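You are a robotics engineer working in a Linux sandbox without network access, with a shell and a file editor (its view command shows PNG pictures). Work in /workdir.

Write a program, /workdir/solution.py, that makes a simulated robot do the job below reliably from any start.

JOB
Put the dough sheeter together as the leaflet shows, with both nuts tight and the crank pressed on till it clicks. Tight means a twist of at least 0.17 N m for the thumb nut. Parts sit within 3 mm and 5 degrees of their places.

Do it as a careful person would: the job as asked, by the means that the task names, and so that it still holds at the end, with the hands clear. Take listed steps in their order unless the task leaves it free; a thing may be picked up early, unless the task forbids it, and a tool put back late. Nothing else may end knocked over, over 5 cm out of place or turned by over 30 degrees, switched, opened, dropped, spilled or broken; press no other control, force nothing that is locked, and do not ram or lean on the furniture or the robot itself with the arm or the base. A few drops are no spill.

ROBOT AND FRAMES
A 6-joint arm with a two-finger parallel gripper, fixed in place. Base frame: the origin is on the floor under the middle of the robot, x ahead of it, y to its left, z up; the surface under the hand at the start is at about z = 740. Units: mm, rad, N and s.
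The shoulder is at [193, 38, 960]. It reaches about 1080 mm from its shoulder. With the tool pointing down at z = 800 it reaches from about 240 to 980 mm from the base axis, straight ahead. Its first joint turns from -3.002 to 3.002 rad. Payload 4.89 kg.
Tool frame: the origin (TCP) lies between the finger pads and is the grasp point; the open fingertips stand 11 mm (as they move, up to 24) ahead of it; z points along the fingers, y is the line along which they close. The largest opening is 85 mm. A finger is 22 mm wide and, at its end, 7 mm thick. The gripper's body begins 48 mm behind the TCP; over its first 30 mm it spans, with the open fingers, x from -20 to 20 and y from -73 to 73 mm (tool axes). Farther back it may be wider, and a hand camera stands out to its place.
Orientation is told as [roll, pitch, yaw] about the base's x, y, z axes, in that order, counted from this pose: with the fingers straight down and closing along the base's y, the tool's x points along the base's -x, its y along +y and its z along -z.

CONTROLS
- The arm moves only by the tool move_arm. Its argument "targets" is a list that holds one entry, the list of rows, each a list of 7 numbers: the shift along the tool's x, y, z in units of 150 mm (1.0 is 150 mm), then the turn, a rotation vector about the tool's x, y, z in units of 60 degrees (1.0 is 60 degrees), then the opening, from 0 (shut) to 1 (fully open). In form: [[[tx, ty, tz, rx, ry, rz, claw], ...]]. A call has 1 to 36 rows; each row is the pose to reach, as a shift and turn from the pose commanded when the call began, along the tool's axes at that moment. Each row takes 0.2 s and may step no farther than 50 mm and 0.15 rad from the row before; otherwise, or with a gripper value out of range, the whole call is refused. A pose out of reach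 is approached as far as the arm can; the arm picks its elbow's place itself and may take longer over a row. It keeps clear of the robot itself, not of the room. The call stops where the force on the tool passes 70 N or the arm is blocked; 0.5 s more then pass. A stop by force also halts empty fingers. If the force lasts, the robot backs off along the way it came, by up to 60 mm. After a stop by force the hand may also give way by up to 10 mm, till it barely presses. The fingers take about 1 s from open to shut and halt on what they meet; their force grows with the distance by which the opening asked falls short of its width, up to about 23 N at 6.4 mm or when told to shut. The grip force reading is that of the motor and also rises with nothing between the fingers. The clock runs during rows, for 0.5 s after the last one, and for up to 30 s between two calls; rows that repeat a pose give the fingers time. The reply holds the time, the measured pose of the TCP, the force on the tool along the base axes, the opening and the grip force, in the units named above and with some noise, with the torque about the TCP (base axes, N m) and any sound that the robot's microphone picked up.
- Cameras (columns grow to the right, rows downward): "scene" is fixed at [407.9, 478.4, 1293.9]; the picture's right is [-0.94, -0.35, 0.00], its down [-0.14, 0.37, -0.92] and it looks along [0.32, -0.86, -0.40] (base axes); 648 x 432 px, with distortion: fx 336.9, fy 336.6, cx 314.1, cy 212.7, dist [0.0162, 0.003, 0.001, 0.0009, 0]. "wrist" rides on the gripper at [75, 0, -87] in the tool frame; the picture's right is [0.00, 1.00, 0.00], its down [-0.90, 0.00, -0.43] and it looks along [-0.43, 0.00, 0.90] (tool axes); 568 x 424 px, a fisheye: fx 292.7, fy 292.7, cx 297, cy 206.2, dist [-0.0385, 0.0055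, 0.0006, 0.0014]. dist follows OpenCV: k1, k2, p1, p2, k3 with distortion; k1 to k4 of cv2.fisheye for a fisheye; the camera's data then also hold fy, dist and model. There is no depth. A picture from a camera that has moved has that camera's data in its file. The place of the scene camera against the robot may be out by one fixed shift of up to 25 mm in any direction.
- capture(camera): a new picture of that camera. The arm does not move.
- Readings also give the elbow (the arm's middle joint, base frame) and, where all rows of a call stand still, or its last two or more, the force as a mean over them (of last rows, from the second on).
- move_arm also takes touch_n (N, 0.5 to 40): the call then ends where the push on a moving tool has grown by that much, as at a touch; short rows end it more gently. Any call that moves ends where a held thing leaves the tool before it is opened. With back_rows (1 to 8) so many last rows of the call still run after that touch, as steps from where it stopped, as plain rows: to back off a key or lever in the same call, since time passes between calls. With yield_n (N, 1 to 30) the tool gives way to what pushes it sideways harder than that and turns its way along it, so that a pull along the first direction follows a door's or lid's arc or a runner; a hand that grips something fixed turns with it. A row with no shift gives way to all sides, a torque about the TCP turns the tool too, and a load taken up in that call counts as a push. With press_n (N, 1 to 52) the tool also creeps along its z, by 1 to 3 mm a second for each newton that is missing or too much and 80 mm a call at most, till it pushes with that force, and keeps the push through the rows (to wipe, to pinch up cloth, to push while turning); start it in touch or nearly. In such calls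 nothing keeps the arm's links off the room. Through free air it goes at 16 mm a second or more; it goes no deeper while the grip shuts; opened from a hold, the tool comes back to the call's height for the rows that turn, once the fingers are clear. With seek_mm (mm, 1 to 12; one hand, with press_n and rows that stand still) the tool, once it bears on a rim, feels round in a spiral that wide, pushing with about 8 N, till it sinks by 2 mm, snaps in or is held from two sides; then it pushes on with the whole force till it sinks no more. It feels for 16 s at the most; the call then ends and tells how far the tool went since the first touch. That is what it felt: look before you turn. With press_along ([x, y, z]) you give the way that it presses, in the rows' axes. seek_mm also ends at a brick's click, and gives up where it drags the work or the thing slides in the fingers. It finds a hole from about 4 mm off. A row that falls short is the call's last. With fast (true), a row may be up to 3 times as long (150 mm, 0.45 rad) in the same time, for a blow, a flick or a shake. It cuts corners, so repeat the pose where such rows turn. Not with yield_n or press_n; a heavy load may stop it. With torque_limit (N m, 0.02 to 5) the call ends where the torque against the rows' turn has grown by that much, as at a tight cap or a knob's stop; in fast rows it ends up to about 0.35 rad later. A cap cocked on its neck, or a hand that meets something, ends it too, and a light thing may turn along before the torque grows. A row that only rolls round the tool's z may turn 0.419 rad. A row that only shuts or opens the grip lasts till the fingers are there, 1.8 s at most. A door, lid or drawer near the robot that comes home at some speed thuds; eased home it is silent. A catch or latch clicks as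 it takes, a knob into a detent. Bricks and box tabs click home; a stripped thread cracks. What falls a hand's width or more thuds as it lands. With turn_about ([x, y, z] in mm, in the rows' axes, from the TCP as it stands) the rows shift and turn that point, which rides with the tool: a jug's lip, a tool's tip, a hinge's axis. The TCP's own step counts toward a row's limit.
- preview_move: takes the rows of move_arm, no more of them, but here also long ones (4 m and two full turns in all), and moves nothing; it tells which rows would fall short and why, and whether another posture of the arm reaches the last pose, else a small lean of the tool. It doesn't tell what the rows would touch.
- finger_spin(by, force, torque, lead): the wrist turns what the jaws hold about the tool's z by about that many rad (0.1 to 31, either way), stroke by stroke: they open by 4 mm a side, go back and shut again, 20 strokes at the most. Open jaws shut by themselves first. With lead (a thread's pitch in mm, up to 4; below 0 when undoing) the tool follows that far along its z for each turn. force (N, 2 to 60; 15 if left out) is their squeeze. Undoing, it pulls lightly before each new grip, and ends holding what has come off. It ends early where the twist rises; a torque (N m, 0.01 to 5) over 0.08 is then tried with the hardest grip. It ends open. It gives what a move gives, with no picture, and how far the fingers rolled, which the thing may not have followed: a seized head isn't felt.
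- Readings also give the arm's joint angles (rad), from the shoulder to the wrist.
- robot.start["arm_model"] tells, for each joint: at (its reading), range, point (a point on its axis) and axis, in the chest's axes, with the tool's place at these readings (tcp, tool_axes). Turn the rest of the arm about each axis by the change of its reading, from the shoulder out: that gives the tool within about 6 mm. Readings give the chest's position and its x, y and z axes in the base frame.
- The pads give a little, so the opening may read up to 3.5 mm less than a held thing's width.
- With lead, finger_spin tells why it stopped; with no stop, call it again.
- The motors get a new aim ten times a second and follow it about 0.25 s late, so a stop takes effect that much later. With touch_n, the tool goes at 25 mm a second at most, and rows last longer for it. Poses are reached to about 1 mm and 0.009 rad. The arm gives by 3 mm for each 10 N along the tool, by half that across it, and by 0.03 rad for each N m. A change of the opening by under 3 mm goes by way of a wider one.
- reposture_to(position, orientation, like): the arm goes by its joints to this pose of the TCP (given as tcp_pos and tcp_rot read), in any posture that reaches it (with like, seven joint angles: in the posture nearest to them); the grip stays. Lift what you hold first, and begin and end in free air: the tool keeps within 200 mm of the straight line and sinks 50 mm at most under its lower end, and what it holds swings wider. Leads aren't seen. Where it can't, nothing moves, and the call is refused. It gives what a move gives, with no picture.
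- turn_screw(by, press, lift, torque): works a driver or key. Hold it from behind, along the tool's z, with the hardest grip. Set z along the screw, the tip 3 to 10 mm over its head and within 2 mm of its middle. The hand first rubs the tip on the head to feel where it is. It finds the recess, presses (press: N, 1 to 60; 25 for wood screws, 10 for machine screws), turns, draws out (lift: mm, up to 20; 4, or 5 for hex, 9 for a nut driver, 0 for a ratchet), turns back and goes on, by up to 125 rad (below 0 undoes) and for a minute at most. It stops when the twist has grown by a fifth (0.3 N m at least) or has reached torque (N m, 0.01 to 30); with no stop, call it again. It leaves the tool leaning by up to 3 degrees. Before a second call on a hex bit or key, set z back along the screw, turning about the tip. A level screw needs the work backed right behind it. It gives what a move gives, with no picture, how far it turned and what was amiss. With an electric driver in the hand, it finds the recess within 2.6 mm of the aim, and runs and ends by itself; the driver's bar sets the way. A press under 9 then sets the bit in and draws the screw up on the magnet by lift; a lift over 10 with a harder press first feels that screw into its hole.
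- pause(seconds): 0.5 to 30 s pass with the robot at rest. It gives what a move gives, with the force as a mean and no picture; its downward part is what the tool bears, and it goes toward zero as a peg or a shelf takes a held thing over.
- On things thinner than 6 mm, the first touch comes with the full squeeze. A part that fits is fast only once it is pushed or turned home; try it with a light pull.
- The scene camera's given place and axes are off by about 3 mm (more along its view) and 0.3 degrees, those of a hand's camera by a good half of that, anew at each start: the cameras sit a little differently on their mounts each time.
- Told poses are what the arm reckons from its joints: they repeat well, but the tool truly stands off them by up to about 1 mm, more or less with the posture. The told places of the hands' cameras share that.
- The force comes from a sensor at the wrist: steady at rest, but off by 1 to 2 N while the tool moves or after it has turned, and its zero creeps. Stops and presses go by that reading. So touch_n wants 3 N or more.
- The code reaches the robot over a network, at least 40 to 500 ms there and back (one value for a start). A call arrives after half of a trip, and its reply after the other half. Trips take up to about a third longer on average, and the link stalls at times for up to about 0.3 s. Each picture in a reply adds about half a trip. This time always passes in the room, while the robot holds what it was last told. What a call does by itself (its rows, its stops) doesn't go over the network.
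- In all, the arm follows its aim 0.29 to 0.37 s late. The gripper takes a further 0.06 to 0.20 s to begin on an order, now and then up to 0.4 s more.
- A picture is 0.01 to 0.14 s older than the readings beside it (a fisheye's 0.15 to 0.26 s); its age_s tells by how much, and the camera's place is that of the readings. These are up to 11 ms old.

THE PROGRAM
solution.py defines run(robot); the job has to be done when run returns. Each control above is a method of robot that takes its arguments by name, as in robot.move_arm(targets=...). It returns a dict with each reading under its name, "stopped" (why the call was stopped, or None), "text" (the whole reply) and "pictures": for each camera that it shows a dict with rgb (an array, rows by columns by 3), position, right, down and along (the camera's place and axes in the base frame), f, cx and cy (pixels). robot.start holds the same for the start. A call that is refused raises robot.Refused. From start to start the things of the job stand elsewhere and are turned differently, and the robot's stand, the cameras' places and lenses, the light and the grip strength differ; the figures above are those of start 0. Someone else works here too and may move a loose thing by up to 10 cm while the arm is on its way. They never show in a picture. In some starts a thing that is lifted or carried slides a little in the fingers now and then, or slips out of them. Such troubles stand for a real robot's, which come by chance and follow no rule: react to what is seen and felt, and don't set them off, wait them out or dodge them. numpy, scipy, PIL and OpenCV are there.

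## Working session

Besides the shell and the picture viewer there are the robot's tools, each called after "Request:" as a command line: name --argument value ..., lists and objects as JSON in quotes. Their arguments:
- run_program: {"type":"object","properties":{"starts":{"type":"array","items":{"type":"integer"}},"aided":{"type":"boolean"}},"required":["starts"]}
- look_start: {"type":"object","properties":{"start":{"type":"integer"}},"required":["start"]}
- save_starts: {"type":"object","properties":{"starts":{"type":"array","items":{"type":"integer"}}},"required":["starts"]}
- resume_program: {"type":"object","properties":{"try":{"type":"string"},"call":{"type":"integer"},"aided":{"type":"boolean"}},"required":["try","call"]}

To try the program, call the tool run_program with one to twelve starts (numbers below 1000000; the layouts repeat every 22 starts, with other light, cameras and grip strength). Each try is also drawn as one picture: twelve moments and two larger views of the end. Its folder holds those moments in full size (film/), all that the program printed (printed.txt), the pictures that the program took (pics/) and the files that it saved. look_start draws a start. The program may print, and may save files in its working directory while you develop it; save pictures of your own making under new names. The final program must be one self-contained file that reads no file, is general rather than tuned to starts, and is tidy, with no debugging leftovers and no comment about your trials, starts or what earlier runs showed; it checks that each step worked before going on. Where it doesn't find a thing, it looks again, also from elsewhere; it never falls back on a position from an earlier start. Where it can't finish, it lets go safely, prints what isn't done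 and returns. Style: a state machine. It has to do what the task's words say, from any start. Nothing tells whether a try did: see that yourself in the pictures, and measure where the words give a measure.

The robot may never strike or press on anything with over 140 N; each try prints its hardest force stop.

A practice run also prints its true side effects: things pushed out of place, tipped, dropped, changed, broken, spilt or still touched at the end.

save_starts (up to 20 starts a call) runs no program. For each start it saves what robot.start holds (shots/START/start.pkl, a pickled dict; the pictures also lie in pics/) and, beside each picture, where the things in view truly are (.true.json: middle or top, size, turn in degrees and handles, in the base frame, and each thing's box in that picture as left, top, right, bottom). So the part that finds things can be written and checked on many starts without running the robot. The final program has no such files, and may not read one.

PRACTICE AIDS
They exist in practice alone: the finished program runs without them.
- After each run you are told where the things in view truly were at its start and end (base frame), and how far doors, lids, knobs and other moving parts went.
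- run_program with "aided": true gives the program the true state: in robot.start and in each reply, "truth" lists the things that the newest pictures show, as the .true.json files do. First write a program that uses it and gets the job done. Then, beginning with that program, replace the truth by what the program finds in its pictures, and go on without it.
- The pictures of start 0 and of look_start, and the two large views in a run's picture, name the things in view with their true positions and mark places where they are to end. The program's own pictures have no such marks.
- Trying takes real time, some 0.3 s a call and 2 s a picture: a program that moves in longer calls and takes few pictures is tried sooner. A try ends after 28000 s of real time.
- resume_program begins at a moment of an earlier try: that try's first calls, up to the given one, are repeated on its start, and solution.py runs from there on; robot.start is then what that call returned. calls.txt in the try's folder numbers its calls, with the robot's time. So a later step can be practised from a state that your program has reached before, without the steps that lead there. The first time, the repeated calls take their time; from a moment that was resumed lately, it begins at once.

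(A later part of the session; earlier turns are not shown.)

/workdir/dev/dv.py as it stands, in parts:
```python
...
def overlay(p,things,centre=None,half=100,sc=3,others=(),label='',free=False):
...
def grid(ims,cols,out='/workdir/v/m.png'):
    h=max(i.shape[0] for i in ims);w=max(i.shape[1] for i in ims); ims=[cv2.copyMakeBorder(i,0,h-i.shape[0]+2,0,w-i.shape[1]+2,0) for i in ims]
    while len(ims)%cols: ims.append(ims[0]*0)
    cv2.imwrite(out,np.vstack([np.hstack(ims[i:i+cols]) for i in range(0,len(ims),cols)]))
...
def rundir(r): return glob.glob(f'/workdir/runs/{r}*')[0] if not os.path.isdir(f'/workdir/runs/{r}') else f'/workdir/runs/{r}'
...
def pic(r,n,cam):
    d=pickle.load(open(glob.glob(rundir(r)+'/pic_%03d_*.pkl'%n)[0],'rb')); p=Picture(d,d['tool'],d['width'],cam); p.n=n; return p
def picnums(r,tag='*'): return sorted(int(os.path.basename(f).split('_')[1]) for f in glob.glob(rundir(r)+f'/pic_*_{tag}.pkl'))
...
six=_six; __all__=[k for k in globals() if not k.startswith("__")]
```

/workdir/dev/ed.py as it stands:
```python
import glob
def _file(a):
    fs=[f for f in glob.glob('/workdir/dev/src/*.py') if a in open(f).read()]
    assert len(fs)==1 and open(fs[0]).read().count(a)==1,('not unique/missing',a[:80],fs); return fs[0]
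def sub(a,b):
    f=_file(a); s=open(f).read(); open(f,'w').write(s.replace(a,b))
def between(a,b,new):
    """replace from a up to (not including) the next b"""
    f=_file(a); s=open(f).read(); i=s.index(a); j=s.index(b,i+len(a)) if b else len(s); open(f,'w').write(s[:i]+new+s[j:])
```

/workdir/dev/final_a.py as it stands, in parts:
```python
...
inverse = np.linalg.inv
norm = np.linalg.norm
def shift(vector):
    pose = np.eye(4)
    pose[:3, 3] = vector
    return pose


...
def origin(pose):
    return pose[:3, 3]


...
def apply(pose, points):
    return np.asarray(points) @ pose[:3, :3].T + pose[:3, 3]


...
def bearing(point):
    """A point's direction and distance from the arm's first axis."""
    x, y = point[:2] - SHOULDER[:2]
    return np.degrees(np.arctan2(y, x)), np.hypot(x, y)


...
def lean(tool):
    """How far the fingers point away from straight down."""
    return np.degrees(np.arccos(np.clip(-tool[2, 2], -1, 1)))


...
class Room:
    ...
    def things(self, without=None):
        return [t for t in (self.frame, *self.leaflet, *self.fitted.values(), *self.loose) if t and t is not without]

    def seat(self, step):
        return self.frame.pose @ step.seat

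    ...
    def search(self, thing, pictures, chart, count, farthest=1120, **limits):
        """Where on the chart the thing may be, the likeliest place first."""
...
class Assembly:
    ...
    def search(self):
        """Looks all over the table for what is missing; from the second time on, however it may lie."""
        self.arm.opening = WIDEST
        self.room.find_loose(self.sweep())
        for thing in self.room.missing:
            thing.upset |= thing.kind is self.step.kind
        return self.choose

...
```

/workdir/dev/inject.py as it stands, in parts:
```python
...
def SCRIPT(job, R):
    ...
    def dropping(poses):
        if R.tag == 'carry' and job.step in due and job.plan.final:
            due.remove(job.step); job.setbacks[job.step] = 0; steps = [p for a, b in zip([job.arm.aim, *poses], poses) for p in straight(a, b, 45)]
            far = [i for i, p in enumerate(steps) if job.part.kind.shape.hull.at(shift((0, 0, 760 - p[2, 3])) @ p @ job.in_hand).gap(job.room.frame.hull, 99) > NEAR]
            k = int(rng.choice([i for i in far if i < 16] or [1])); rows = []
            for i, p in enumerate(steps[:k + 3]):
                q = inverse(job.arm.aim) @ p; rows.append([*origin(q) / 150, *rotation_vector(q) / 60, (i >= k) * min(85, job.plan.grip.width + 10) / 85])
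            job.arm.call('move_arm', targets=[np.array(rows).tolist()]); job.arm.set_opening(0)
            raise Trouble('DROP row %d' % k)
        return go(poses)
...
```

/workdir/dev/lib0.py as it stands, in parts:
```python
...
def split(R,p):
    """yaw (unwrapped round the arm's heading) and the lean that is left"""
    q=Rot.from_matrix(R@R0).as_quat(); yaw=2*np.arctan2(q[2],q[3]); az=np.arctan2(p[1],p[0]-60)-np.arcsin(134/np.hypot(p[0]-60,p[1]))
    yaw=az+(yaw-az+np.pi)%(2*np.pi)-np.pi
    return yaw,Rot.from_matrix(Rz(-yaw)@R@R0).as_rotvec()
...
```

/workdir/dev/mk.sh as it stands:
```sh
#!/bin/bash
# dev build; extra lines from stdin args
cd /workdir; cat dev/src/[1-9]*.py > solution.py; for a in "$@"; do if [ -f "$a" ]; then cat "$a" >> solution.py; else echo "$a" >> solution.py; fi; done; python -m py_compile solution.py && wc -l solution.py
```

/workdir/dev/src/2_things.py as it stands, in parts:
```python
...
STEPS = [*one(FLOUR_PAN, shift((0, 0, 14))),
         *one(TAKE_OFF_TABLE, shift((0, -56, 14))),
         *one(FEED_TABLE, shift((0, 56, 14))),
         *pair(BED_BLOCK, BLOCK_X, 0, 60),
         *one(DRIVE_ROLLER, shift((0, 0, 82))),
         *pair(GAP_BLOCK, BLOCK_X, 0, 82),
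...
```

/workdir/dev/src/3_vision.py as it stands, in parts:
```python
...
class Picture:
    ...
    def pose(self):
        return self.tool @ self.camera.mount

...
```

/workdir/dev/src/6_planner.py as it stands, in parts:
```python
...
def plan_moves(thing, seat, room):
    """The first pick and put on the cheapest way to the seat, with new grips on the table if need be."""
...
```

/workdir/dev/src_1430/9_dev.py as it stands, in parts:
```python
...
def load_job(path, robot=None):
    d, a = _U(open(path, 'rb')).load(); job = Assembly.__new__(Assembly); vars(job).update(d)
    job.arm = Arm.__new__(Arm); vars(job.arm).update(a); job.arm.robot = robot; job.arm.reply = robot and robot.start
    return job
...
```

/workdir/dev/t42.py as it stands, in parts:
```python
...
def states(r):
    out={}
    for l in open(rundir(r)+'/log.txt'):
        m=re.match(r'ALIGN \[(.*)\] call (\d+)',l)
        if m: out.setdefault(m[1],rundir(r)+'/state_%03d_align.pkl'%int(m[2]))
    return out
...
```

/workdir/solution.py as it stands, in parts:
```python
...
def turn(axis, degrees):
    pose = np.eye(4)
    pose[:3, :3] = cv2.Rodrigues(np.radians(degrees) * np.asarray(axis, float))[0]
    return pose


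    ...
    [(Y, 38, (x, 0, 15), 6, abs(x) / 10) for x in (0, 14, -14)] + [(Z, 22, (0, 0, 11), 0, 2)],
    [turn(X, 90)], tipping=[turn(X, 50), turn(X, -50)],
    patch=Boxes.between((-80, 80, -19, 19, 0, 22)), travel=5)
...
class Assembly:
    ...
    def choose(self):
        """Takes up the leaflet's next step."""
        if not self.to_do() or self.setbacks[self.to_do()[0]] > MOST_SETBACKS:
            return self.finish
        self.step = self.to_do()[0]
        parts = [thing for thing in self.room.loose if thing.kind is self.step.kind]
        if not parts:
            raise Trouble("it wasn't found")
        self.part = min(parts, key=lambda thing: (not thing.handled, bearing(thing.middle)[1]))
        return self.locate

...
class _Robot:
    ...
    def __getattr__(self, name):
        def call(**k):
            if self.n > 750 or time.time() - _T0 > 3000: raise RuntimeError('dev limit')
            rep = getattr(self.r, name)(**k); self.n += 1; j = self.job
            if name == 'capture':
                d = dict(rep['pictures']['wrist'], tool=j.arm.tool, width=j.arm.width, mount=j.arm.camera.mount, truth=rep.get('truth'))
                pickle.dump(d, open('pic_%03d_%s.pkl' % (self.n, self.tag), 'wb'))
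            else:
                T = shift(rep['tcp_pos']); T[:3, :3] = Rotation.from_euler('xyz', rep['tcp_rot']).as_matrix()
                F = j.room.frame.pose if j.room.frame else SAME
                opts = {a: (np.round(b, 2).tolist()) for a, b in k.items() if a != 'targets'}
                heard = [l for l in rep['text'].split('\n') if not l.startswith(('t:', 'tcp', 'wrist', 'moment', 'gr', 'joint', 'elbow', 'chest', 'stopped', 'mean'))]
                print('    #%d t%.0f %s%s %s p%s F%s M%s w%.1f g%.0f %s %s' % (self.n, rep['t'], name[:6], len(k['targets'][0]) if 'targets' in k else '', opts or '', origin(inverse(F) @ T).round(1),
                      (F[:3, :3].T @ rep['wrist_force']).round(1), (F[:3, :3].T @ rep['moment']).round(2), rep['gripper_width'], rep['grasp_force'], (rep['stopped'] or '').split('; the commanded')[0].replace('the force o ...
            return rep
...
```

```bash
cd /workdir/dev; export OMP_NUM_THREADS=1 OPENBLAS_NUM_THREADS=1; cat > t43.py <<'E'
from dv import *
import re,collections
C=collections.Counter()
for d in sorted(glob.glob('/workdir/runs/026_*')+glob.glob('/workdir/runs/03[01]_start??'))[int(sys.argv[1])::2]:
    S={}
    for l in open(d+'/log.txt'):
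        m=re.match(r'LOCATE \[(.*)\] call (\d+)',l)
        if m: S.setdefault(m[1],d+'/state_%03d_locate.pkl'%int(m[2]))
    out=[]
    for name,f in S.items():
        if not name.startswith('left'): continue
        res=[]
        for rule in (0,1):
            j=load_job(f); room=j.room; st=j.step; r=[]; way=0
            for step in (st,STEPS[STEPS.index(st)+1]):
                parts=[t for t in room.loose if t.kind is step.kind]; seat=room.seat(step)
                t=min(parts,key=lambda t: norm(t.middle-origin(seat)) if rule else bearing(t.middle)[1])
                p=plan_moves(t,seat,room); r.append('-' if not p else 'D%d'%lean(p.put.tool) if p.final else 'r')
                C[rule,r[-1][0]]+=1; C[rule,'cross']+=int(apply(inverse(room.frame.pose),t.middle)[0]*step.seat[0,3]<0)
                room.loose.remove(t); t.pose=seat; room.fitted[step]=t
            res.append(','.join(r))
        out.append(name.split()[1]+' '+(res[0] if res[0]==res[1] else '>'.join(res)))
    print(d[-2:],' | '.join(out))
print(sorted(C.items()))
E
python t43.py 0 > /tmp/a.txt 2>&1 & python t43.py 1 > /tmp/b.txt 2>&1; wait; cat /tmp/a.txt /tmp/b.txt
```

```text
56 bed D0,D0 | gap D0,D0 | top D0,r>r,D0 | cap D0,D0 | thumb D0,D0
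58 bed r,D0 | gap D0,D0 | top D0,D0 | cap D0,D0 | thumb D0,D0
60 bed D0,D0 | gap D0,r | top r,D0 | cap D0,D0 | thumb D0,D0
62 bed r,r | gap D0,D0 | top D0,r>r,D0 | cap D0,D0 | thumb D0,D0
64 bed D0,D0 | gap D0,D0 | top D0,r | cap D0,D0 | thumb D0,D0
75 bed r,D0>D0,r | gap D0,D0 | top D0,D0 | cap D0,D15 | thumb D0,D0
77 bed D0,D0 | gap D0,D0 | top D0,D0 | cap D0,D0 | thumb D0,D0
79 bed D0,D0 | gap D0,D14>D14,D0 | top D0,D0 | cap D0,D0 | thumb D0,D0
81 bed D0,r>r,D0 | gap D0,D14 | top r,r | cap D0,D0 | thumb D0,D0
83 bed D0,D0 | gap D0,D0 | top D0,D0 | cap D0,D0 | thumb D0,D0
85 bed D0,- | gap D0,r | top D0,D0 | cap D0,-
[((0, '-'), 2), ((0, 'D'), 93), ((0, 'cross'), 62), ((0, 'r'), 13), ((1, '-'), 2), ((1, 'D'), 93), ((1, 'cross'), 38), ((1, 'r'), 13)]
57 bed D0,D0 | gap D0,D14>D14,D0 | top D0,D0 | cap D0,D0 | thumb D0,D0
59 bed D0,r>r,D0 | gap D0,D15 | top r,r | cap D0,D0 | thumb D0,D0
61 bed D0,D0 | gap D0,D0 | top D0,D0 | cap D0,D0 | thumb D0,D0
63 bed D0,- | gap D14,r | top D0,D0 | cap D0,- | thumb D0,D0
74 bed D0,D0 | gap D0,D0 | top r,D0 | cap D0,D0 | thumb D0,D0
76 bed D0,D0 | gap D0,D14>D14,D0 | top D0,r>r,D0 | cap D0,D0 | thumb D0,r
78 bed D0,D0 | gap D0,D0 | top D0,r>r,D0 | cap D0,D0 | thumb D0,D0
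80 bed r,D0 | gap D0,D0 | top D0,D0 | cap D0,D0 | thumb D0,D0
82 bed D0,D0 | gap D0,r | top r,D0 | cap D0,D0 | thumb D0,D0
84 bed r,r | gap D0,D0 | top D0,r>r,D0 | cap D0,D0 | thumb D0,D0
86 bed D0,D0 | gap D0,D0 | top D0,r | cap D0,D0 | thumb D0,D0
[((0, '-'), 2), ((0, 'D'), 93), ((0, 'cross'), 62), ((0, 'r'), 15), ((1, '-'), 2), ((1, 'D'), 93), ((1, 'cross'), 42), ((1, 'r'), 15)]
```

```bash
cd /workdir/dev; export OMP_NUM_THREADS=1 OPENBLAS_NUM_THREADS=1; cat > e1.py <<'E'
from ed import *
sub('''        self.part = min(parts, key=lambda thing: (not thing.handled, bearing(thing.middle)[1]))
''','''        seat = origin(self.room.seat(self.step))
        self.part = min(parts, key=lambda thing: (not thing.handled, norm(thing.middle - seat)))
''')
sub('''    [turn(X, 90)], tipping=[turn(X, 50), turn(X, -50)],''','''    [turn(X, 90)], [(Y, 38, (50, 0, 14), 6, 3)], tipping=[turn(X, 50), turn(X, -50)],''')
E
python e1.py; python - <<'E'
from dv import *
j=load_job(sorted(glob.glob('/workdir/runs/031_start85/state_*_make_room.pkl'))[-1]); p=plan_moves(j.part,j.room.seat(j.step),j.room); print(p and (p.final,lean(p.pick.tool),p.grip.spare))
E
sed -e 's/, 99) > NEAR\]/, 99) < NEAR]/' -e 's/\[i for i in far if i < 16\] or \[1\]/[i for i in far if i < len(steps) - 2] or [1]/' inject.py > inject2.py; diff inject.py inject2.py | cut -c1-80
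./mk.sh dev/inject2.py "SEED=0; NEAR=25; GROUPS=[(('pan','table','block','roller','guard'),('bed','gap','top')),(('pan','table','block','roller','guard','cap','nut'),('cap','nut'))]"; sed -i 's/_T0 > 3000/_T0 > 3300/' ../solution.py
```

```text
(False, np.float64(45.00000000000001), True)
11,12c11,12
<             far = [i for i, p in enumerate(steps) if job.part.kind.shape.hull.
<             k = int(rng.choice([i for i in far if i < 16] or [1])); rows = []
---
>             far = [i for i, p in enumerate(steps) if job.part.kind.shape.hull.
>             k = int(rng.choice([i for i in far if i < len(steps) - 2] or [1]))
1815 solution.py
```

Request:
run_program --starts '[85,60,61,62,56,57,58,74,75]'

```text
start 85: the program ran to its end; ended at 1185 s after 430 calls; force stops 0; side effects: none; picture: runs/032_start85/film.png
truly, at the start (base frame, mm): feed table middle [817.0, -389.0, 789.0], turned -141.0 degrees; take-off table middle [771.0, -301.0, 772.0], turned 45.0 degrees; flour pan middle [424.0, -678.0, 751.0], turned -144.0 degrees; bed block middle [972.0, -424.0, 751.0], turned 88.0 degrees; bed block middle [398.0, -613.0, 751.0], turned -43.0 degrees; gap block middle [751.0, -562.0, 761.0], turned 107.0 degrees; gap block middle [496.0, -883.0, 761.0], turned 73.0 degrees; top block middle [232.0, -610.0, 750.0], turned -52.0 degrees; top block middle [341.0, -776.0, 750.0], turned 114.0 degrees; plain roller middle [729.0, -220.0, 774.0], turned -48.0 degrees; drive roller middle [667.0, -174.0, 774.0], turned -38.0 degrees; finger guard middle [486.0, -759.0, 776.0], turned -133.0 degrees; cap bar middle [359.0, -545.0, 746.0], turned -124.0 degrees; cap bar middle [554.0, -788.0, 746.0], turned 126.0 degrees; thumb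 nut middle [416.0, -421.0, 748.0], turned 107.0 degrees; thumb nut middle [321.0, -608.0, 748.0], turned -90.0 degrees
truly, at the end (base frame, mm): feed table middle [605.0, -556.0, 803.0], turned 45.0 degrees; take-off table middle [526.0, -476.0, 786.0], turned -135.0 degrees; flour pan middle [566.0, -516.0, 765.0], turned -135.0 degrees; bed block middle [495.0, -586.0, 811.0], turned 45.0 degrees; gap block middle [636.0, -446.0, 843.0], turned 45.0 degrees; gap block middle [495.0, -587.0, 843.0], turned 45.0 degrees; top block middle [635.0, -446.0, 875.0], turned 45.0 degrees; top block middle [495.0, -587.0, 875.0], turned -135.0 degrees; plain roller middle [566.0, -516.0, 865.0], turned -45.0 degrees; drive roller middle [553.0, -528.0, 822.0], turned -45.0 degrees; finger guard middle [585.0, -536.0, 882.0], turned -135.0 degrees; cap bar middle [636.0, -446.0, 894.0], turned -135.0 degrees; cap bar middle [496.0, -586.0, 894.0], turned -135.0 degrees; thumb nut middle [150.0, -755.0, 751.0], turned 0.0 degrees; thumb nut middle [321.0, -608.0, 748.0], turned -90.0 degrees; crank middle [267.0, -677.0, 775.0], turned -135.0 degrees
group 1
right top block: stopped in row 24: the held thing left the tool; the commanded pose is now the measured one
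left cap bar: DROP row 9
right cap bar: DROP row 17
right cap bar: it isn't in its place
right cap bar: it can't be made out
left thumb nut: DROP row 10
left thumb nut: it isn't in its place
left thumb nut: there is no way to grip it
left thumb nut: there is no way to grip it
left thumb nut: there is no way to grip it
left thumb nut: there is no way to grip it
FAILED left thumb nut
right thumb nut: there is no way to grip it
right thumb nut: there is no way to grip it
right thumb nut: there is no way to grip it
right thumb nut: there is no way to grip it
right thumb nut: there is no way to grip it
FAILED right thumb nut
The dough sheeter is put together.

start 60: the program ran to its end; ended at 1465 s after 455 calls; force stops 0; side effects: none; picture: runs/032_start60/film.png
truly, at the start (base frame, mm): feed table middle [838.0, -366.0, 789.0], turned 36.0 degrees; take-off table middle [729.0, -335.0, 772.0], turned -131.0 degrees; flour pan middle [471.0, -829.0, 751.0], turned 55.0 degrees; bed block middle [928.0, -275.0, 751.0], turned 157.0 degrees; bed block middle [309.0, -526.0, 751.0], turned -6.0 degrees; gap block middle [969.0, -390.0, 761.0], turned 21.0 degrees; gap block middle [353.0, -684.0, 761.0], turned -176.0 degrees; top block middle [473.0, -331.0, 750.0], turned 135.0 degrees; top block middle [272.0, -630.0, 750.0], turned -67.0 degrees; plain roller middle [691.0, -214.0, 774.0], turned -35.0 degrees; drive roller middle [621.0, -182.0, 774.0], turned -25.0 degrees; finger guard middle [424.0, -742.0, 776.0], turned -135.0 degrees; cap bar middle [372.0, -407.0, 746.0], turned 79.0 degrees; cap bar middle [402.0, -618.0, 746.0], turned 104.0 degrees; thumb nut middle [664.0, -588.0, 748.0], turned -174.0 degrees; thumb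 nut middle [192.0, -620.0, 748.0], turned 104.0 degrees
truly, at the end (base frame, mm): feed table middle [570.0, -521.0, 803.0], turned -135.0 degrees; take-off table middle [490.0, -441.0, 786.0], turned 45.0 degrees; flour pan middle [530.0, -481.0, 765.0], turned -135.0 degrees; bed block middle [460.0, -551.0, 811.0], turned 45.0 degrees; gap block middle [460.0, -551.0, 843.0], turned 45.0 degrees; gap block middle [601.0, -411.0, 843.0], turned -135.0 degrees; top block middle [601.0, -411.0, 875.0], turned -135.0 degrees; top block middle [460.0, -551.0, 875.0], turned 45.0 degrees; plain roller middle [530.0, -481.0, 865.0], turned -45.0 degrees; drive roller middle [518.0, -493.0, 822.0], turned 135.0 degrees; finger guard middle [550.0, -501.0, 882.0], turned -135.0 degrees; cap bar middle [372.0, -407.0, 746.0], turned 78.0 degrees; cap bar middle [402.0, -619.0, 746.0], turned 104.0 degrees; thumb nut middle [664.0, -588.0, 748.0], turned -174.0 degrees; thumb nut middle [192.0, -620.0, 748.0], turned 104.0 degrees; crank middle [153.0, -679.0, 775.0], turned 177.0 degrees
group 0
left bed block: DROP row 11
right bed block: DROP row 15
left gap block: DROP row 13
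right gap block: DROP row 14
left top block: DROP row 12
left top block: it isn't in its place
right top block: DROP row 23
right top block: it isn't in its place
The dough sheeter is put together.

start 61: the program ran to its end; ended at 1456 s after 476 calls; force stops 0; side effects: sheeter bar1 on the floor; picture: runs/032_start61/film.png
truly, at the start (base frame, mm): feed table middle [821.0, -517.0, 789.0], turned -41.0 degrees; take-off table middle [589.0, -456.0, 772.0], turned 32.0 degrees; flour pan middle [457.0, -826.0, 751.0], turned 44.0 degrees; bed block middle [579.0, -647.0, 751.0], turned 112.0 degrees; bed block middle [341.0, -806.0, 751.0], turned -11.0 degrees; gap block middle [631.0, -540.0, 761.0], turned -155.0 degrees; gap block middle [213.0, -569.0, 761.0], turned 180.0 degrees; top block middle [70.0, -883.0, 750.0], turned 41.0 degrees; top block middle [252.0, -827.0, 750.0], turned -22.0 degrees; plain roller middle [561.0, -349.0, 774.0], turned -44.0 degrees; drive roller middle [497.0, -307.0, 774.0], turned -34.0 degrees; finger guard middle [273.0, -934.0, 776.0], turned -122.0 degrees; cap bar middle [203.0, -762.0, 746.0], turned -95.0 degrees; cap bar middle [176.0, -635.0, 746.0], turned -160.0 degrees; thumb nut middle [290.0, -404.0, 748.0], turned 165.0 degrees; thumb nut middle [83.0, -800.0, 748.0], turned -150.0 degrees
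truly, at the end (base frame, mm): feed table middle [429.0, -661.0, 803.0], turned -135.0 degrees; take-off table middle [350.0, -583.0, 786.0], turned -135.0 degrees; flour pan middle [435.0, -772.0, 751.0], turned 43.0 degrees; bed block middle [319.0, -693.0, 811.0], turned 45.0 degrees; gap block middle [459.0, -552.0, 843.0], turned -135.0 degrees; gap block middle [319.0, -693.0, 843.0], turned -135.0 degrees; top block middle [319.0, -692.0, 875.0], turned 44.0 degrees; top block middle [459.0, -552.0, 875.0], turned 45.0 degrees; plain roller middle [389.0, -622.0, 865.0], turned -45.0 degrees; drive roller middle [377.0, -635.0, 822.0], turned -45.0 degrees; finger guard middle [409.0, -643.0, 882.0], turned -135.0 degrees; cap bar middle [203.0, -762.0, 746.0], turned -95.0 degrees; thumb nut middle [290.0, -404.0, 748.0], turned 165.0 degrees; thumb nut middle [83.0, -800.0, 748.0], turned -150.0 degrees; crank middle [0.0, -826.0, 775.0], turned -83.0 degrees; guard rest middle [274.0, -934.0, 751.0], turned -122.0 degrees
group 1
flour pan: stopped in row 8: the held thing left the tool; the commanded pose is now the measured one
flour pan: there is no way to grip it
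flour pan: there is no way to grip it
flour pan: there is no way to grip it
flour pan: there is no way to grip it
FAILED flour pan
right bed block: stopped in row 7: the held thing left the tool; the commanded pose is now the measured one
right bed block: stopped in row 33: the held thing left the tool; the commanded pose is now the measured one
left cap bar: DROP row 12
left cap bar: it has been moved
left cap bar: it can't be made out
left cap bar: it can't be made out
left cap bar: it can't be made out
left cap bar: it can't be made out
left cap bar: it can't be made out
left cap bar: there is no way to grip it
left cap bar: there is no way to grip it
FAILED left cap bar
right cap bar: there is no way to grip it
right cap bar: there is no way to grip it
right cap bar: there is no way to grip it
right cap bar: there is no way to grip it
right cap bar: there is no way to grip it
FAILED right cap bar
The dough sheeter is put together.

start 62: the program ran to its end; ended at 1391 s after 448 calls; force stops 0; side effects: none; picture: runs/032_start62/film.png
truly, at the start (base frame, mm): feed table middle [631.0, -680.0, 789.0], turned 34.0 degrees; take-off table middle [748.0, -463.0, 772.0], turned -126.0 degrees; flour pan middle [300.0, -724.0, 751.0], turned -47.0 degrees; bed block middle [871.0, -494.0, 751.0], turned 5.0 degrees; bed block middle [468.0, -832.0, 751.0], turned -28.0 degrees; gap block middle [861.0, -298.0, 761.0], turned 70.0 degrees; gap block middle [385.0, -484.0, 761.0], turned 66.0 degrees; top block middle [224.0, -896.0, 750.0], turned 45.0 degrees; top block middle [433.0, -931.0, 750.0], turned -161.0 degrees; plain roller middle [679.0, -308.0, 774.0], turned -41.0 degrees; drive roller middle [613.0, -269.0, 774.0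], turned -31.0 degrees; finger guard middle [356.0, -858.0, 776.0], turned -132.0 degrees; cap bar middle [314.0, -642.0, 746.0], turned -117.0 degrees; cap bar middle [142.0, -687.0, 746.0], turned 123.0 degrees; thumb nut middle [281.0, -540.0, 748.0], turned -55.0 degrees; thumb nut middle [196.0, -710.0, 748.0], turned 2.0 degrees
truly, at the end (base frame, mm): 
group 1
feed table: it has been moved
left cap bar: DROP row 13
left cap bar: it isn't in its place
left cap bar: there is no way to grip it
left cap bar: it can't be made out
left cap bar: it can't be made out
left cap bar: it can't be made out
left cap bar: it can't be made out
left cap bar: it can't be made out
left cap bar: it can't be made out
FAILED left cap bar
right cap bar: DROP row 21
right cap bar: it isn't in its place
The dough sheeter is put together.

start 56: the program ran to its end; ended at 1221 s after 414 calls; force stops 0; side effects: none; picture: runs/032_start56/film.png
truly, at the start (base frame, mm): feed table middle [706.0, -423.0, 789.0], turned -105.0 degrees; take-off table middle [609.0, -333.0, 772.0], turned -131.0 degrees; flour pan middle [324.0, -664.0, 751.0], turned -124.0 degrees; bed block middle [805.0, -525.0, 751.0], turned 58.0 degrees; bed block middle [247.0, -517.0, 751.0], turned 65.0 degrees; gap block middle [796.0, -181.0, 761.0], turned 84.0 degrees; gap block middle [229.0, -618.0, 761.0], turned 132.0 degrees; top block middle [533.0, -607.0, 750.0], turned -14.0 degrees; top block middle [160.0, -717.0, 750.0], turned 11.0 degrees; plain roller middle [646.0, -176.0, 774.0], turned -48.0 degrees; drive roller middle [585.0, -130.0, 774.0], turned -38.0 degrees; finger guard middle [369.0, -759.0, 776.0], turned -150.0 degrees; cap bar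 middle [282.0, -434.0, 746.0], turned -167.0 degrees; cap bar middle [197.0, -539.0, 746.0], turned -141.0 degrees; thumb nut middle [432.0, -249.0, 748.0], turned 136.0 degrees; thumb nut middle [126.0, -546.0, 748.0], turned -7.0 degrees
truly, at the end (base frame, mm): 
group 0
left bed block: DROP row 12
left bed block: it isn't where it was
left bed block: it has been moved
right bed block: DROP row 9
right bed block: it isn't in its place
right bed block: it isn't where it was
left gap block: DROP row 16
left gap block: it isn't in its place
left gap block: it can't be made out
left gap block: it didn't go down to its seat
left gap block: it didn't go down to its seat
left gap block: it didn't go down to its seat
left gap block: it didn't go down to its seat
left gap block: it didn't go down to its seat
left gap block: it didn't go down to its seat
FAILED left gap block
The dough sheeter is put together.

start 57: the program ran to its end; ended at 829 s after 320 calls; force stops 0; side effects: none; picture: runs/032_start57/film.png
truly, at the start (base frame, mm): feed table middle [916.0, -400.0, 789.0], turned 140.0 degrees; take-off table middle [722.0, -371.0, 772.0], turned -139.0 degrees; flour pan middle [723.0, -600.0, 751.0], turned -140.0 degrees; bed block middle [925.0, -264.0, 751.0], turned -131.0 degrees; bed block middle [619.0, -706.0, 751.0], turned 170.0 degrees; gap block middle [853.0, -455.0, 761.0], turned -7.0 degrees; gap block middle [308.0, -761.0, 761.0], turned -107.0 degrees; top block middle [477.0, -344.0, 750.0], turned 58.0 degrees; top block middle [390.0, -483.0, 750.0], turned -59.0 degrees; plain roller middle [725.0, -241.0, 774.0], turned -38.0 degrees; drive roller middle [657.0, -206.0, 774.0], turned -28.0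 degrees; finger guard middle [436.0, -796.0, 776.0], turned -118.0 degrees; cap bar middle [382.0, -627.0, 746.0], turned 157.0 degrees; cap bar middle [213.0, -781.0, 746.0], turned 51.0 degrees; thumb nut middle [612.0, -359.0, 748.0], turned 126.0 degrees; thumb nut middle [459.0, -435.0, 748.0], turned 135.0 degrees
truly, at the end (base frame, mm): feed table middle [601.0, -556.0, 803.0], turned 43.0 degrees; take-off table middle [525.0, -475.0, 786.0], turned 43.0 degrees; bed block middle [491.0, -583.0, 811.0], turned -137.0 degrees; gap block middle [490.0, -583.0, 863.0], turned -137.0 degrees; top block middle [634.0, -447.0, 877.0], turned 43.0 degrees; top block middle [263.0, -547.0, 750.0], turned -133.0 degrees; plain roller middle [563.0, -515.0, 876.0], turned -104.0 degrees; drive roller middle [549.0, -528.0, 834.0], turned -85.0 degrees; finger guard middle [582.0, -536.0, 882.0], turned -137.0 degrees; cap bar middle [634.0, -447.0, 894.0], turned 44.0 degrees; cap bar middle [483.0, -641.0, 746.0], turned 54.0 degrees; thumb nut middle [459.0, -435.0, 748.0], turned 135.0 degrees; crank middle [257.0, -701.0, 775.0], turned 25.0 degrees; sheeter frame middle [562.0, -515.0, 825.0], turned -137.0 degrees; guard rest middle [438.0, -797.0, 751.0], turned -118.0 degrees; sheeter leaflet middle [790.0, -776.0, 873.0], turned -135.0 degrees
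group 1
right bed block: stopped in row 16: the held thing left the tool; the commanded pose is now the measured one
left cap bar: DROP row 8
right cap bar: DROP row 14
right cap bar: it isn't in its place
right cap bar: there is no way to grip it
right cap bar: there is no way to grip it
right cap bar: there is no way to grip it
right cap bar: there is no way to grip it
FAILED right cap bar
The dough sheeter is put together.

start 58: the program ran to its end; ended at 979 s after 309 calls; force stops 0; side effects: none; picture: runs/032_start58/film.png
truly, at the start (base frame, mm): feed table middle [831.0, -338.0, 789.0], turned 119.0 degrees; take-off table middle [894.0, -253.0, 772.0], turned -45.0 degrees; flour pan middle [344.0, -635.0, 751.0], turned -126.0 degrees; bed block middle [817.0, -126.0, 751.0], turned 151.0 degrees; bed block middle [386.0, -496.0, 751.0], turned -81.0 degrees; gap block middle [752.0, -488.0, 761.0], turned -129.0 degrees; gap block middle [634.0, -613.0, 761.0], turned 167.0 degrees; top block middle [113.0, -647.0, 750.0], turned -142.0 degrees; top block middle [240.0, -740.0, 750.0], turned -23.0 degrees; plain roller middle [689.0, -124.0, 774.0], turned -45.0 degrees; drive roller middle [626.0, -80.0, 774.0], turned -35.0 degrees; finger guard middle [433.0, -720.0, 776.0], turned -146.0 degrees; cap bar middle [218.0, -430.0, 746.0], turned 135.0 degrees; cap bar middle [298.0, -456.0, 746.0], turned -35.0 degrees; thumb nut middle [513.0, -219.0, 748.0], turned -174.0 degrees; thumb nut middle [393.0, -322.0, 748.0], turned 33.0 degrees
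truly, at the end (base frame, mm): feed table middle [570.0, -450.0, 803.0], turned -135.0 degrees; take-off table middle [491.0, -371.0, 786.0], turned 45.0 degrees; flour pan middle [531.0, -411.0, 765.0], turned 45.0 degrees; bed block middle [817.0, -126.0, 751.0], turned 151.0 degrees; bed block middle [535.0, -416.0, 784.0], turned -114.0 degrees; gap block middle [752.0, -488.0, 761.0], turned -129.0 degrees; gap block middle [634.0, -613.0, 761.0], turned 167.0 degrees; top block middle [113.0, -647.0, 750.0], turned -142.0 degrees; top block middle [240.0, -740.0, 750.0], turned -23.0 degrees; plain roller middle [689.0, -124.0, 774.0], turned -45.0 degrees; drive roller middle [626.0, -80.0, 774.0], turned -35.0 degrees; finger guard middle [550.0, -431.0, 882.0], turned 45.0 degrees; cap bar middle [218.0, -430.0, 746.0], turned 135.0 degrees; cap bar middle [298.0, -456.0, 746.0], turned -35.0 degrees; thumb nut middle [513.0, -219.0, 748.0], turned -174.0 degrees; thumb nut middle [393.0, -322.0, 748.0], turned 33.0 degrees
group 0
left bed block: DROP row 12
left bed block: it can't be made out
left bed block: it isn't where it was
left bed block: it isn't where it was
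left bed block: it can't be made out
left bed block: it isn't where it was
left bed block: it can't be made out
left bed block: the fingers didn't get hold of it
left bed block: it isn't where it was
FAILED left bed block
The dough sheeter is put together.

start 74: the program ran to its end; ended at 1245 s after 398 calls; force stops 0; side effects: none; picture: runs/032_start74/film.png
truly, at the start (base frame, mm): feed table middle [614.0, -571.0, 789.0], turned -116.0 degrees; take-off table middle [781.0, -412.0, 772.0], turned -77.0 degrees; flour pan middle [310.0, -703.0, 751.0], turned -127.0 degrees; bed block middle [732.0, -257.0, 751.0], turned -170.0 degrees; bed block middle [189.0, -704.0, 751.0], turned -45.0 degrees; gap block middle [767.0, -186.0, 761.0], turned -20.0 degrees; gap block middle [501.0, -667.0, 761.0], turned 136.0 degrees; top block middle [237.0, -660.0, 750.0], turned -115.0 degrees; top block middle [283.0, -621.0, 750.0], turned 53.0 degrees; plain roller middle [605.0, -225.0, 774.0], turned -42.0 degrees; drive roller middle [539.0, -186.0, 774.0], turned -32.0 degrees; finger guard middle [399.0, -756.0, 776.0], turned -143.0 degrees; cap bar middle [206.0, -575.0, 746.0], turned 155.0 degrees; cap bar middle [316.0, -395.0, 746.0], turned 148.0 degrees; thumb nut middle [396.0, -309.0, 748.0], turned -139.0 degrees; thumb nut middle [110.0, -566.0, 748.0], turned 70.0 degrees
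truly, at the end (base frame, mm): feed table middle [464.0, -555.0, 803.0], turned -135.0 degrees; take-off table middle [385.0, -476.0, 786.0], turned -135.0 degrees; flour pan middle [425.0, -516.0, 765.0], turned -135.0 degrees; bed block middle [354.0, -587.0, 811.0], turned 45.0 degrees; gap block middle [354.0, -586.0, 843.0], turned -135.0 degrees; gap block middle [494.0, -446.0, 843.0], turned -135.0 degrees; top block middle [354.0, -586.0, 875.0], turned -135.0 degrees; top block middle [494.0, -446.0, 875.0], turned 45.0 degrees; plain roller middle [424.0, -516.0, 865.0], turned 135.0 degrees; drive roller middle [413.0, -528.0, 822.0], turned -45.0 degrees; finger guard middle [444.0, -537.0, 882.0], turned -135.0 degrees; cap bar middle [354.0, -586.0, 894.0], turned -135.0 degrees; cap bar middle [495.0, -446.0, 894.0], turned -135.0 degrees; thumb nut middle [474.0, -426.0, 908.0], turned 73.0 degrees; thumb nut middle [303.0, -575.0, 751.0], turned 60.0 degrees; crank middle [54.0, -617.0, 775.0], turned 78.0 degrees
group 1
take-off table: stopped in row 11: the held thing left the tool; the commanded pose is now the measured one
left cap bar: DROP row 12
right cap bar: DROP row 9
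left thumb nut: DROP row 7
right thumb nut: DROP row 12
right thumb nut: it isn't in its place
right thumb nut: there is no way to grip it
right thumb nut: there is no way to grip it
right thumb nut: there is no way to grip it
right thumb nut: there is no way to grip it
FAILED right thumb nut
The dough sheeter is put together.

start 75: the program ran to its end; ended at 904 s after 311 calls; force stops 0; side effects: none; picture: runs/032_start75/film.png
truly, at the start (base frame, mm): feed table middle [786.0, -493.0, 789.0], turned 73.0 degrees; take-off table middle [710.0, -375.0, 772.0], turned -134.0 degrees; flour pan middle [371.0, -751.0, 751.0], turned -135.0 degrees; bed block middle [903.0, -351.0, 751.0], turned -166.0 degrees; bed block middle [217.0, -703.0, 751.0], turned -114.0 degrees; gap block middle [823.0, -363.0, 761.0], turned -134.0 degrees; gap block middle [296.0, -864.0, 761.0], turned 138.0 degrees; top block middle [665.0, -685.0, 750.0], turned 12.0 degrees; top block middle [284.0, -723.0, 750.0], turned -69.0 degrees; plain roller middle [678.0, -272.0, 774.0], turned -46.0 degrees; drive roller middle [614.0, -228.0, 774.0], turned -35.0 degrees; finger guard middle [511.0, -799.0, 776.0], turned -130.0 degrees; cap bar middle [415.0, -422.0, 746.0], turned 137.0 degrees; cap bar middle [354.0, -658.0, 746.0], turned 163.0 degrees; thumb nut middle [555.0, -368.0, 748.0], turned 125.0 degrees; thumb nut middle [702.0, -601.0, 748.0], turned -84.0 degrees
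truly, at the end (base frame, mm): feed table middle [570.0, -591.0, 803.0], turned 45.0 degrees; take-off table middle [491.0, -513.0, 786.0], turned 45.0 degrees; flour pan middle [531.0, -551.0, 765.0], turned -135.0 degrees; bed block middle [461.0, -622.0, 811.0], turned 45.0 degrees; gap block middle [601.0, -481.0, 843.0], turned -135.0 degrees; gap block middle [460.0, -622.0, 843.0], turned -135.0 degrees; top block middle [601.0, -481.0, 875.0], turned 45.0 degrees; top block middle [461.0, -622.0, 875.0], turned 45.0 degrees; plain roller middle [531.0, -552.0, 865.0], turned 135.0 degrees; drive roller middle [519.0, -563.0, 822.0], turned -45.0 degrees; finger guard middle [550.0, -572.0, 882.0], turned -135.0 degrees; cap bar middle [477.0, -537.0, 812.0], turned 154.0 degrees; cap bar middle [354.0, -658.0, 746.0], turned 163.0 degrees; thumb nut middle [555.0, -368.0, 748.0], turned 125.0 degrees; thumb nut middle [702.0, -601.0, 748.0], turned -84.0 degrees; crank middle [208.0, -805.0, 775.0], turned 107.0 degrees
group 1
left cap bar: DROP row 17
left cap bar: it isn't in its place
left cap bar: there is no way to grip it
left cap bar: there is no way to grip it
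left cap bar: there is no way to grip it
left cap bar: there is no way to grip it
FAILED left cap bar
right cap bar: there is no way to grip it
right cap bar: there is no way to grip it
right cap bar: there is no way to grip it
right cap bar: there is no way to grip it
right cap bar: there is no way to grip it
FAILED right cap bar
The dough sheeter is put together.
```

```bash
cd /workdir/dev; export OMP_NUM_THREADS=1 OPENBLAS_NUM_THREADS=1; cat > t44.py <<'E'
from dv import *
import re
def first(r,step,after,state):
    L=[l for l in open(rundir(r)+'/log.txt') if re.match('[A-Z]',l)]
    i=next(i for i,l in enumerate(L) if l.startswith('TROUBLE') and after in l and step in L[i-1])
    l=[l for l in L[:i] if l.startswith(state.upper())][-1]
    return int(re.search(r'call (\d+)',l)[1])
CASES=[('032_start85','left thumb','no way','prepare'),('032_start61','pan','no way','prepare'),('032_start62','left cap','no way','prepare'),('032_start56','left gap','go down','prepare'),('032_start56','left gap','go down','insert'),
 ('032_start57','right cap','no way','prepare'),('032_start58','left bed','get hold','prepare'),('032_start74','right thumb','no way','prepare'),('032_start75','left cap','no way','prepare')]
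if __name__=='__main__':
    ims=[]
    for r,step,after,state in CASES:
        n=first(r,step,after,state); j=load_job(rundir(r)+'/state_%03d_%s.pkl'%(n,state)); k=[k for k in picnums(r) if k<=n][-2 if state=='prepare' else -1]
        print(r,n,k,six(inverse(j.room.frame.pose)@j.part.pose@shift(j.part.kind.shape.middle)))
        ims.append(overlay(pic(r,k,j.arm.camera),[j.part]+j.room.things(j.part),half=130,sc=1.8,label=f'{r} {k}'))
    grid(ims,3)
E
python t44.py; grep -v -E "likeness|fit " ../runs/032_start57/log.txt | sed -n '/DROP row 14/,/no way/p' | cut -c1-140 | grep -v -E "^(RECOVER|CHOOSE)"
```

```text
032_start85 413 404 (461.05 -126.07 11.32 |-36.15 84.61 36.19)
032_start61 65 63 (74.22 138.30 10.23 |-3.88 -179.88 -1.62)
032_start62 277 275 (-11.45 -10.16 141.06 |-58.60 59.66 75.05)
032_start56 335 333 (-235.69 68.72 21.44 | 0.03  0.06 -179.98)
032_start56 342 342 (-99.50  0.36 187.83 | 0.29 -0.13 -179.89)
032_start57 295 293 (147.10 29.77  6.02 | 0.04  0.03 -171.03)
032_start58 285 284 (17.23 282.60 289.10 |-1.13 89.97  1.18)
032_start74 373 371 (127.81 -44.52 11.49 |-78.80 62.45 78.78)
032_start75 246 244 (27.16 -47.26 71.94 | 0.03  0.00 -71.40)
TROUBLE DROP row 14
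    #281 t694 move_a6  p[ 98.8  -0.1 258.4] F[ 0.5  0.2 -0.5] M[-0.04  0.05  0.  ] w0.0 g26  
    #282 t696 move_a3  p[ 98.8  -0.  258.3] F[ 0.4  0.5 -0.5] M[-0.06  0.05 -0.  ] w85.2 g0  
VERIFY [right cap bar] call 282 cpu 81
      guides right cap bar None
    #284 t700 move_a15  p[143.9 -23.8 327.6] F[ 0.6 -0.6 -0.3] M[0.12 0.15 0.13] w85.2 g0  
      guides right cap bar None
    #286 t706 move_a25  p[ 50.6 -11.5 327.4] F[ 0.5  2.1 -0.4] M[-0.37  0.01 -0.2 ] w85.2 g0  
      guides right cap bar None
TROUBLE it isn't in its place
LOCATE [right cap bar] call 287 cpu 82
    #288 t711 move_a16  p[102.8  22.1 359.9] F[-0.   0.8 -0.6] M[-0.12 -0.02 -0.  ] w85.2 g0  
EXAMINE [right cap bar] call 289 cpu 85
    #290 t719 move_a22  p[ 80.9  70.2 241.6] F[ 0.2  2.1 -0.4] M[-0.4  -0.06 -0.23] w85.2 g0  
    #292 t725 move_a26  p[167.8 -14.9 249.1] F[ 0.1  0.6 -0.3] M[-0.09  0.06  0.07] w85.2 g0  
    #294 t728 move_a11  p[170.5  20.  156.3] F[-0.1 -0.6 -0.3] M[0.13 0.04 0.1 ] w85.2 g0  
PREPARE [right cap bar] call 295 cpu 89
MAKE_ROOM [right cap bar] call 295 cpu 89
TROUBLE there is no way to grip it
```

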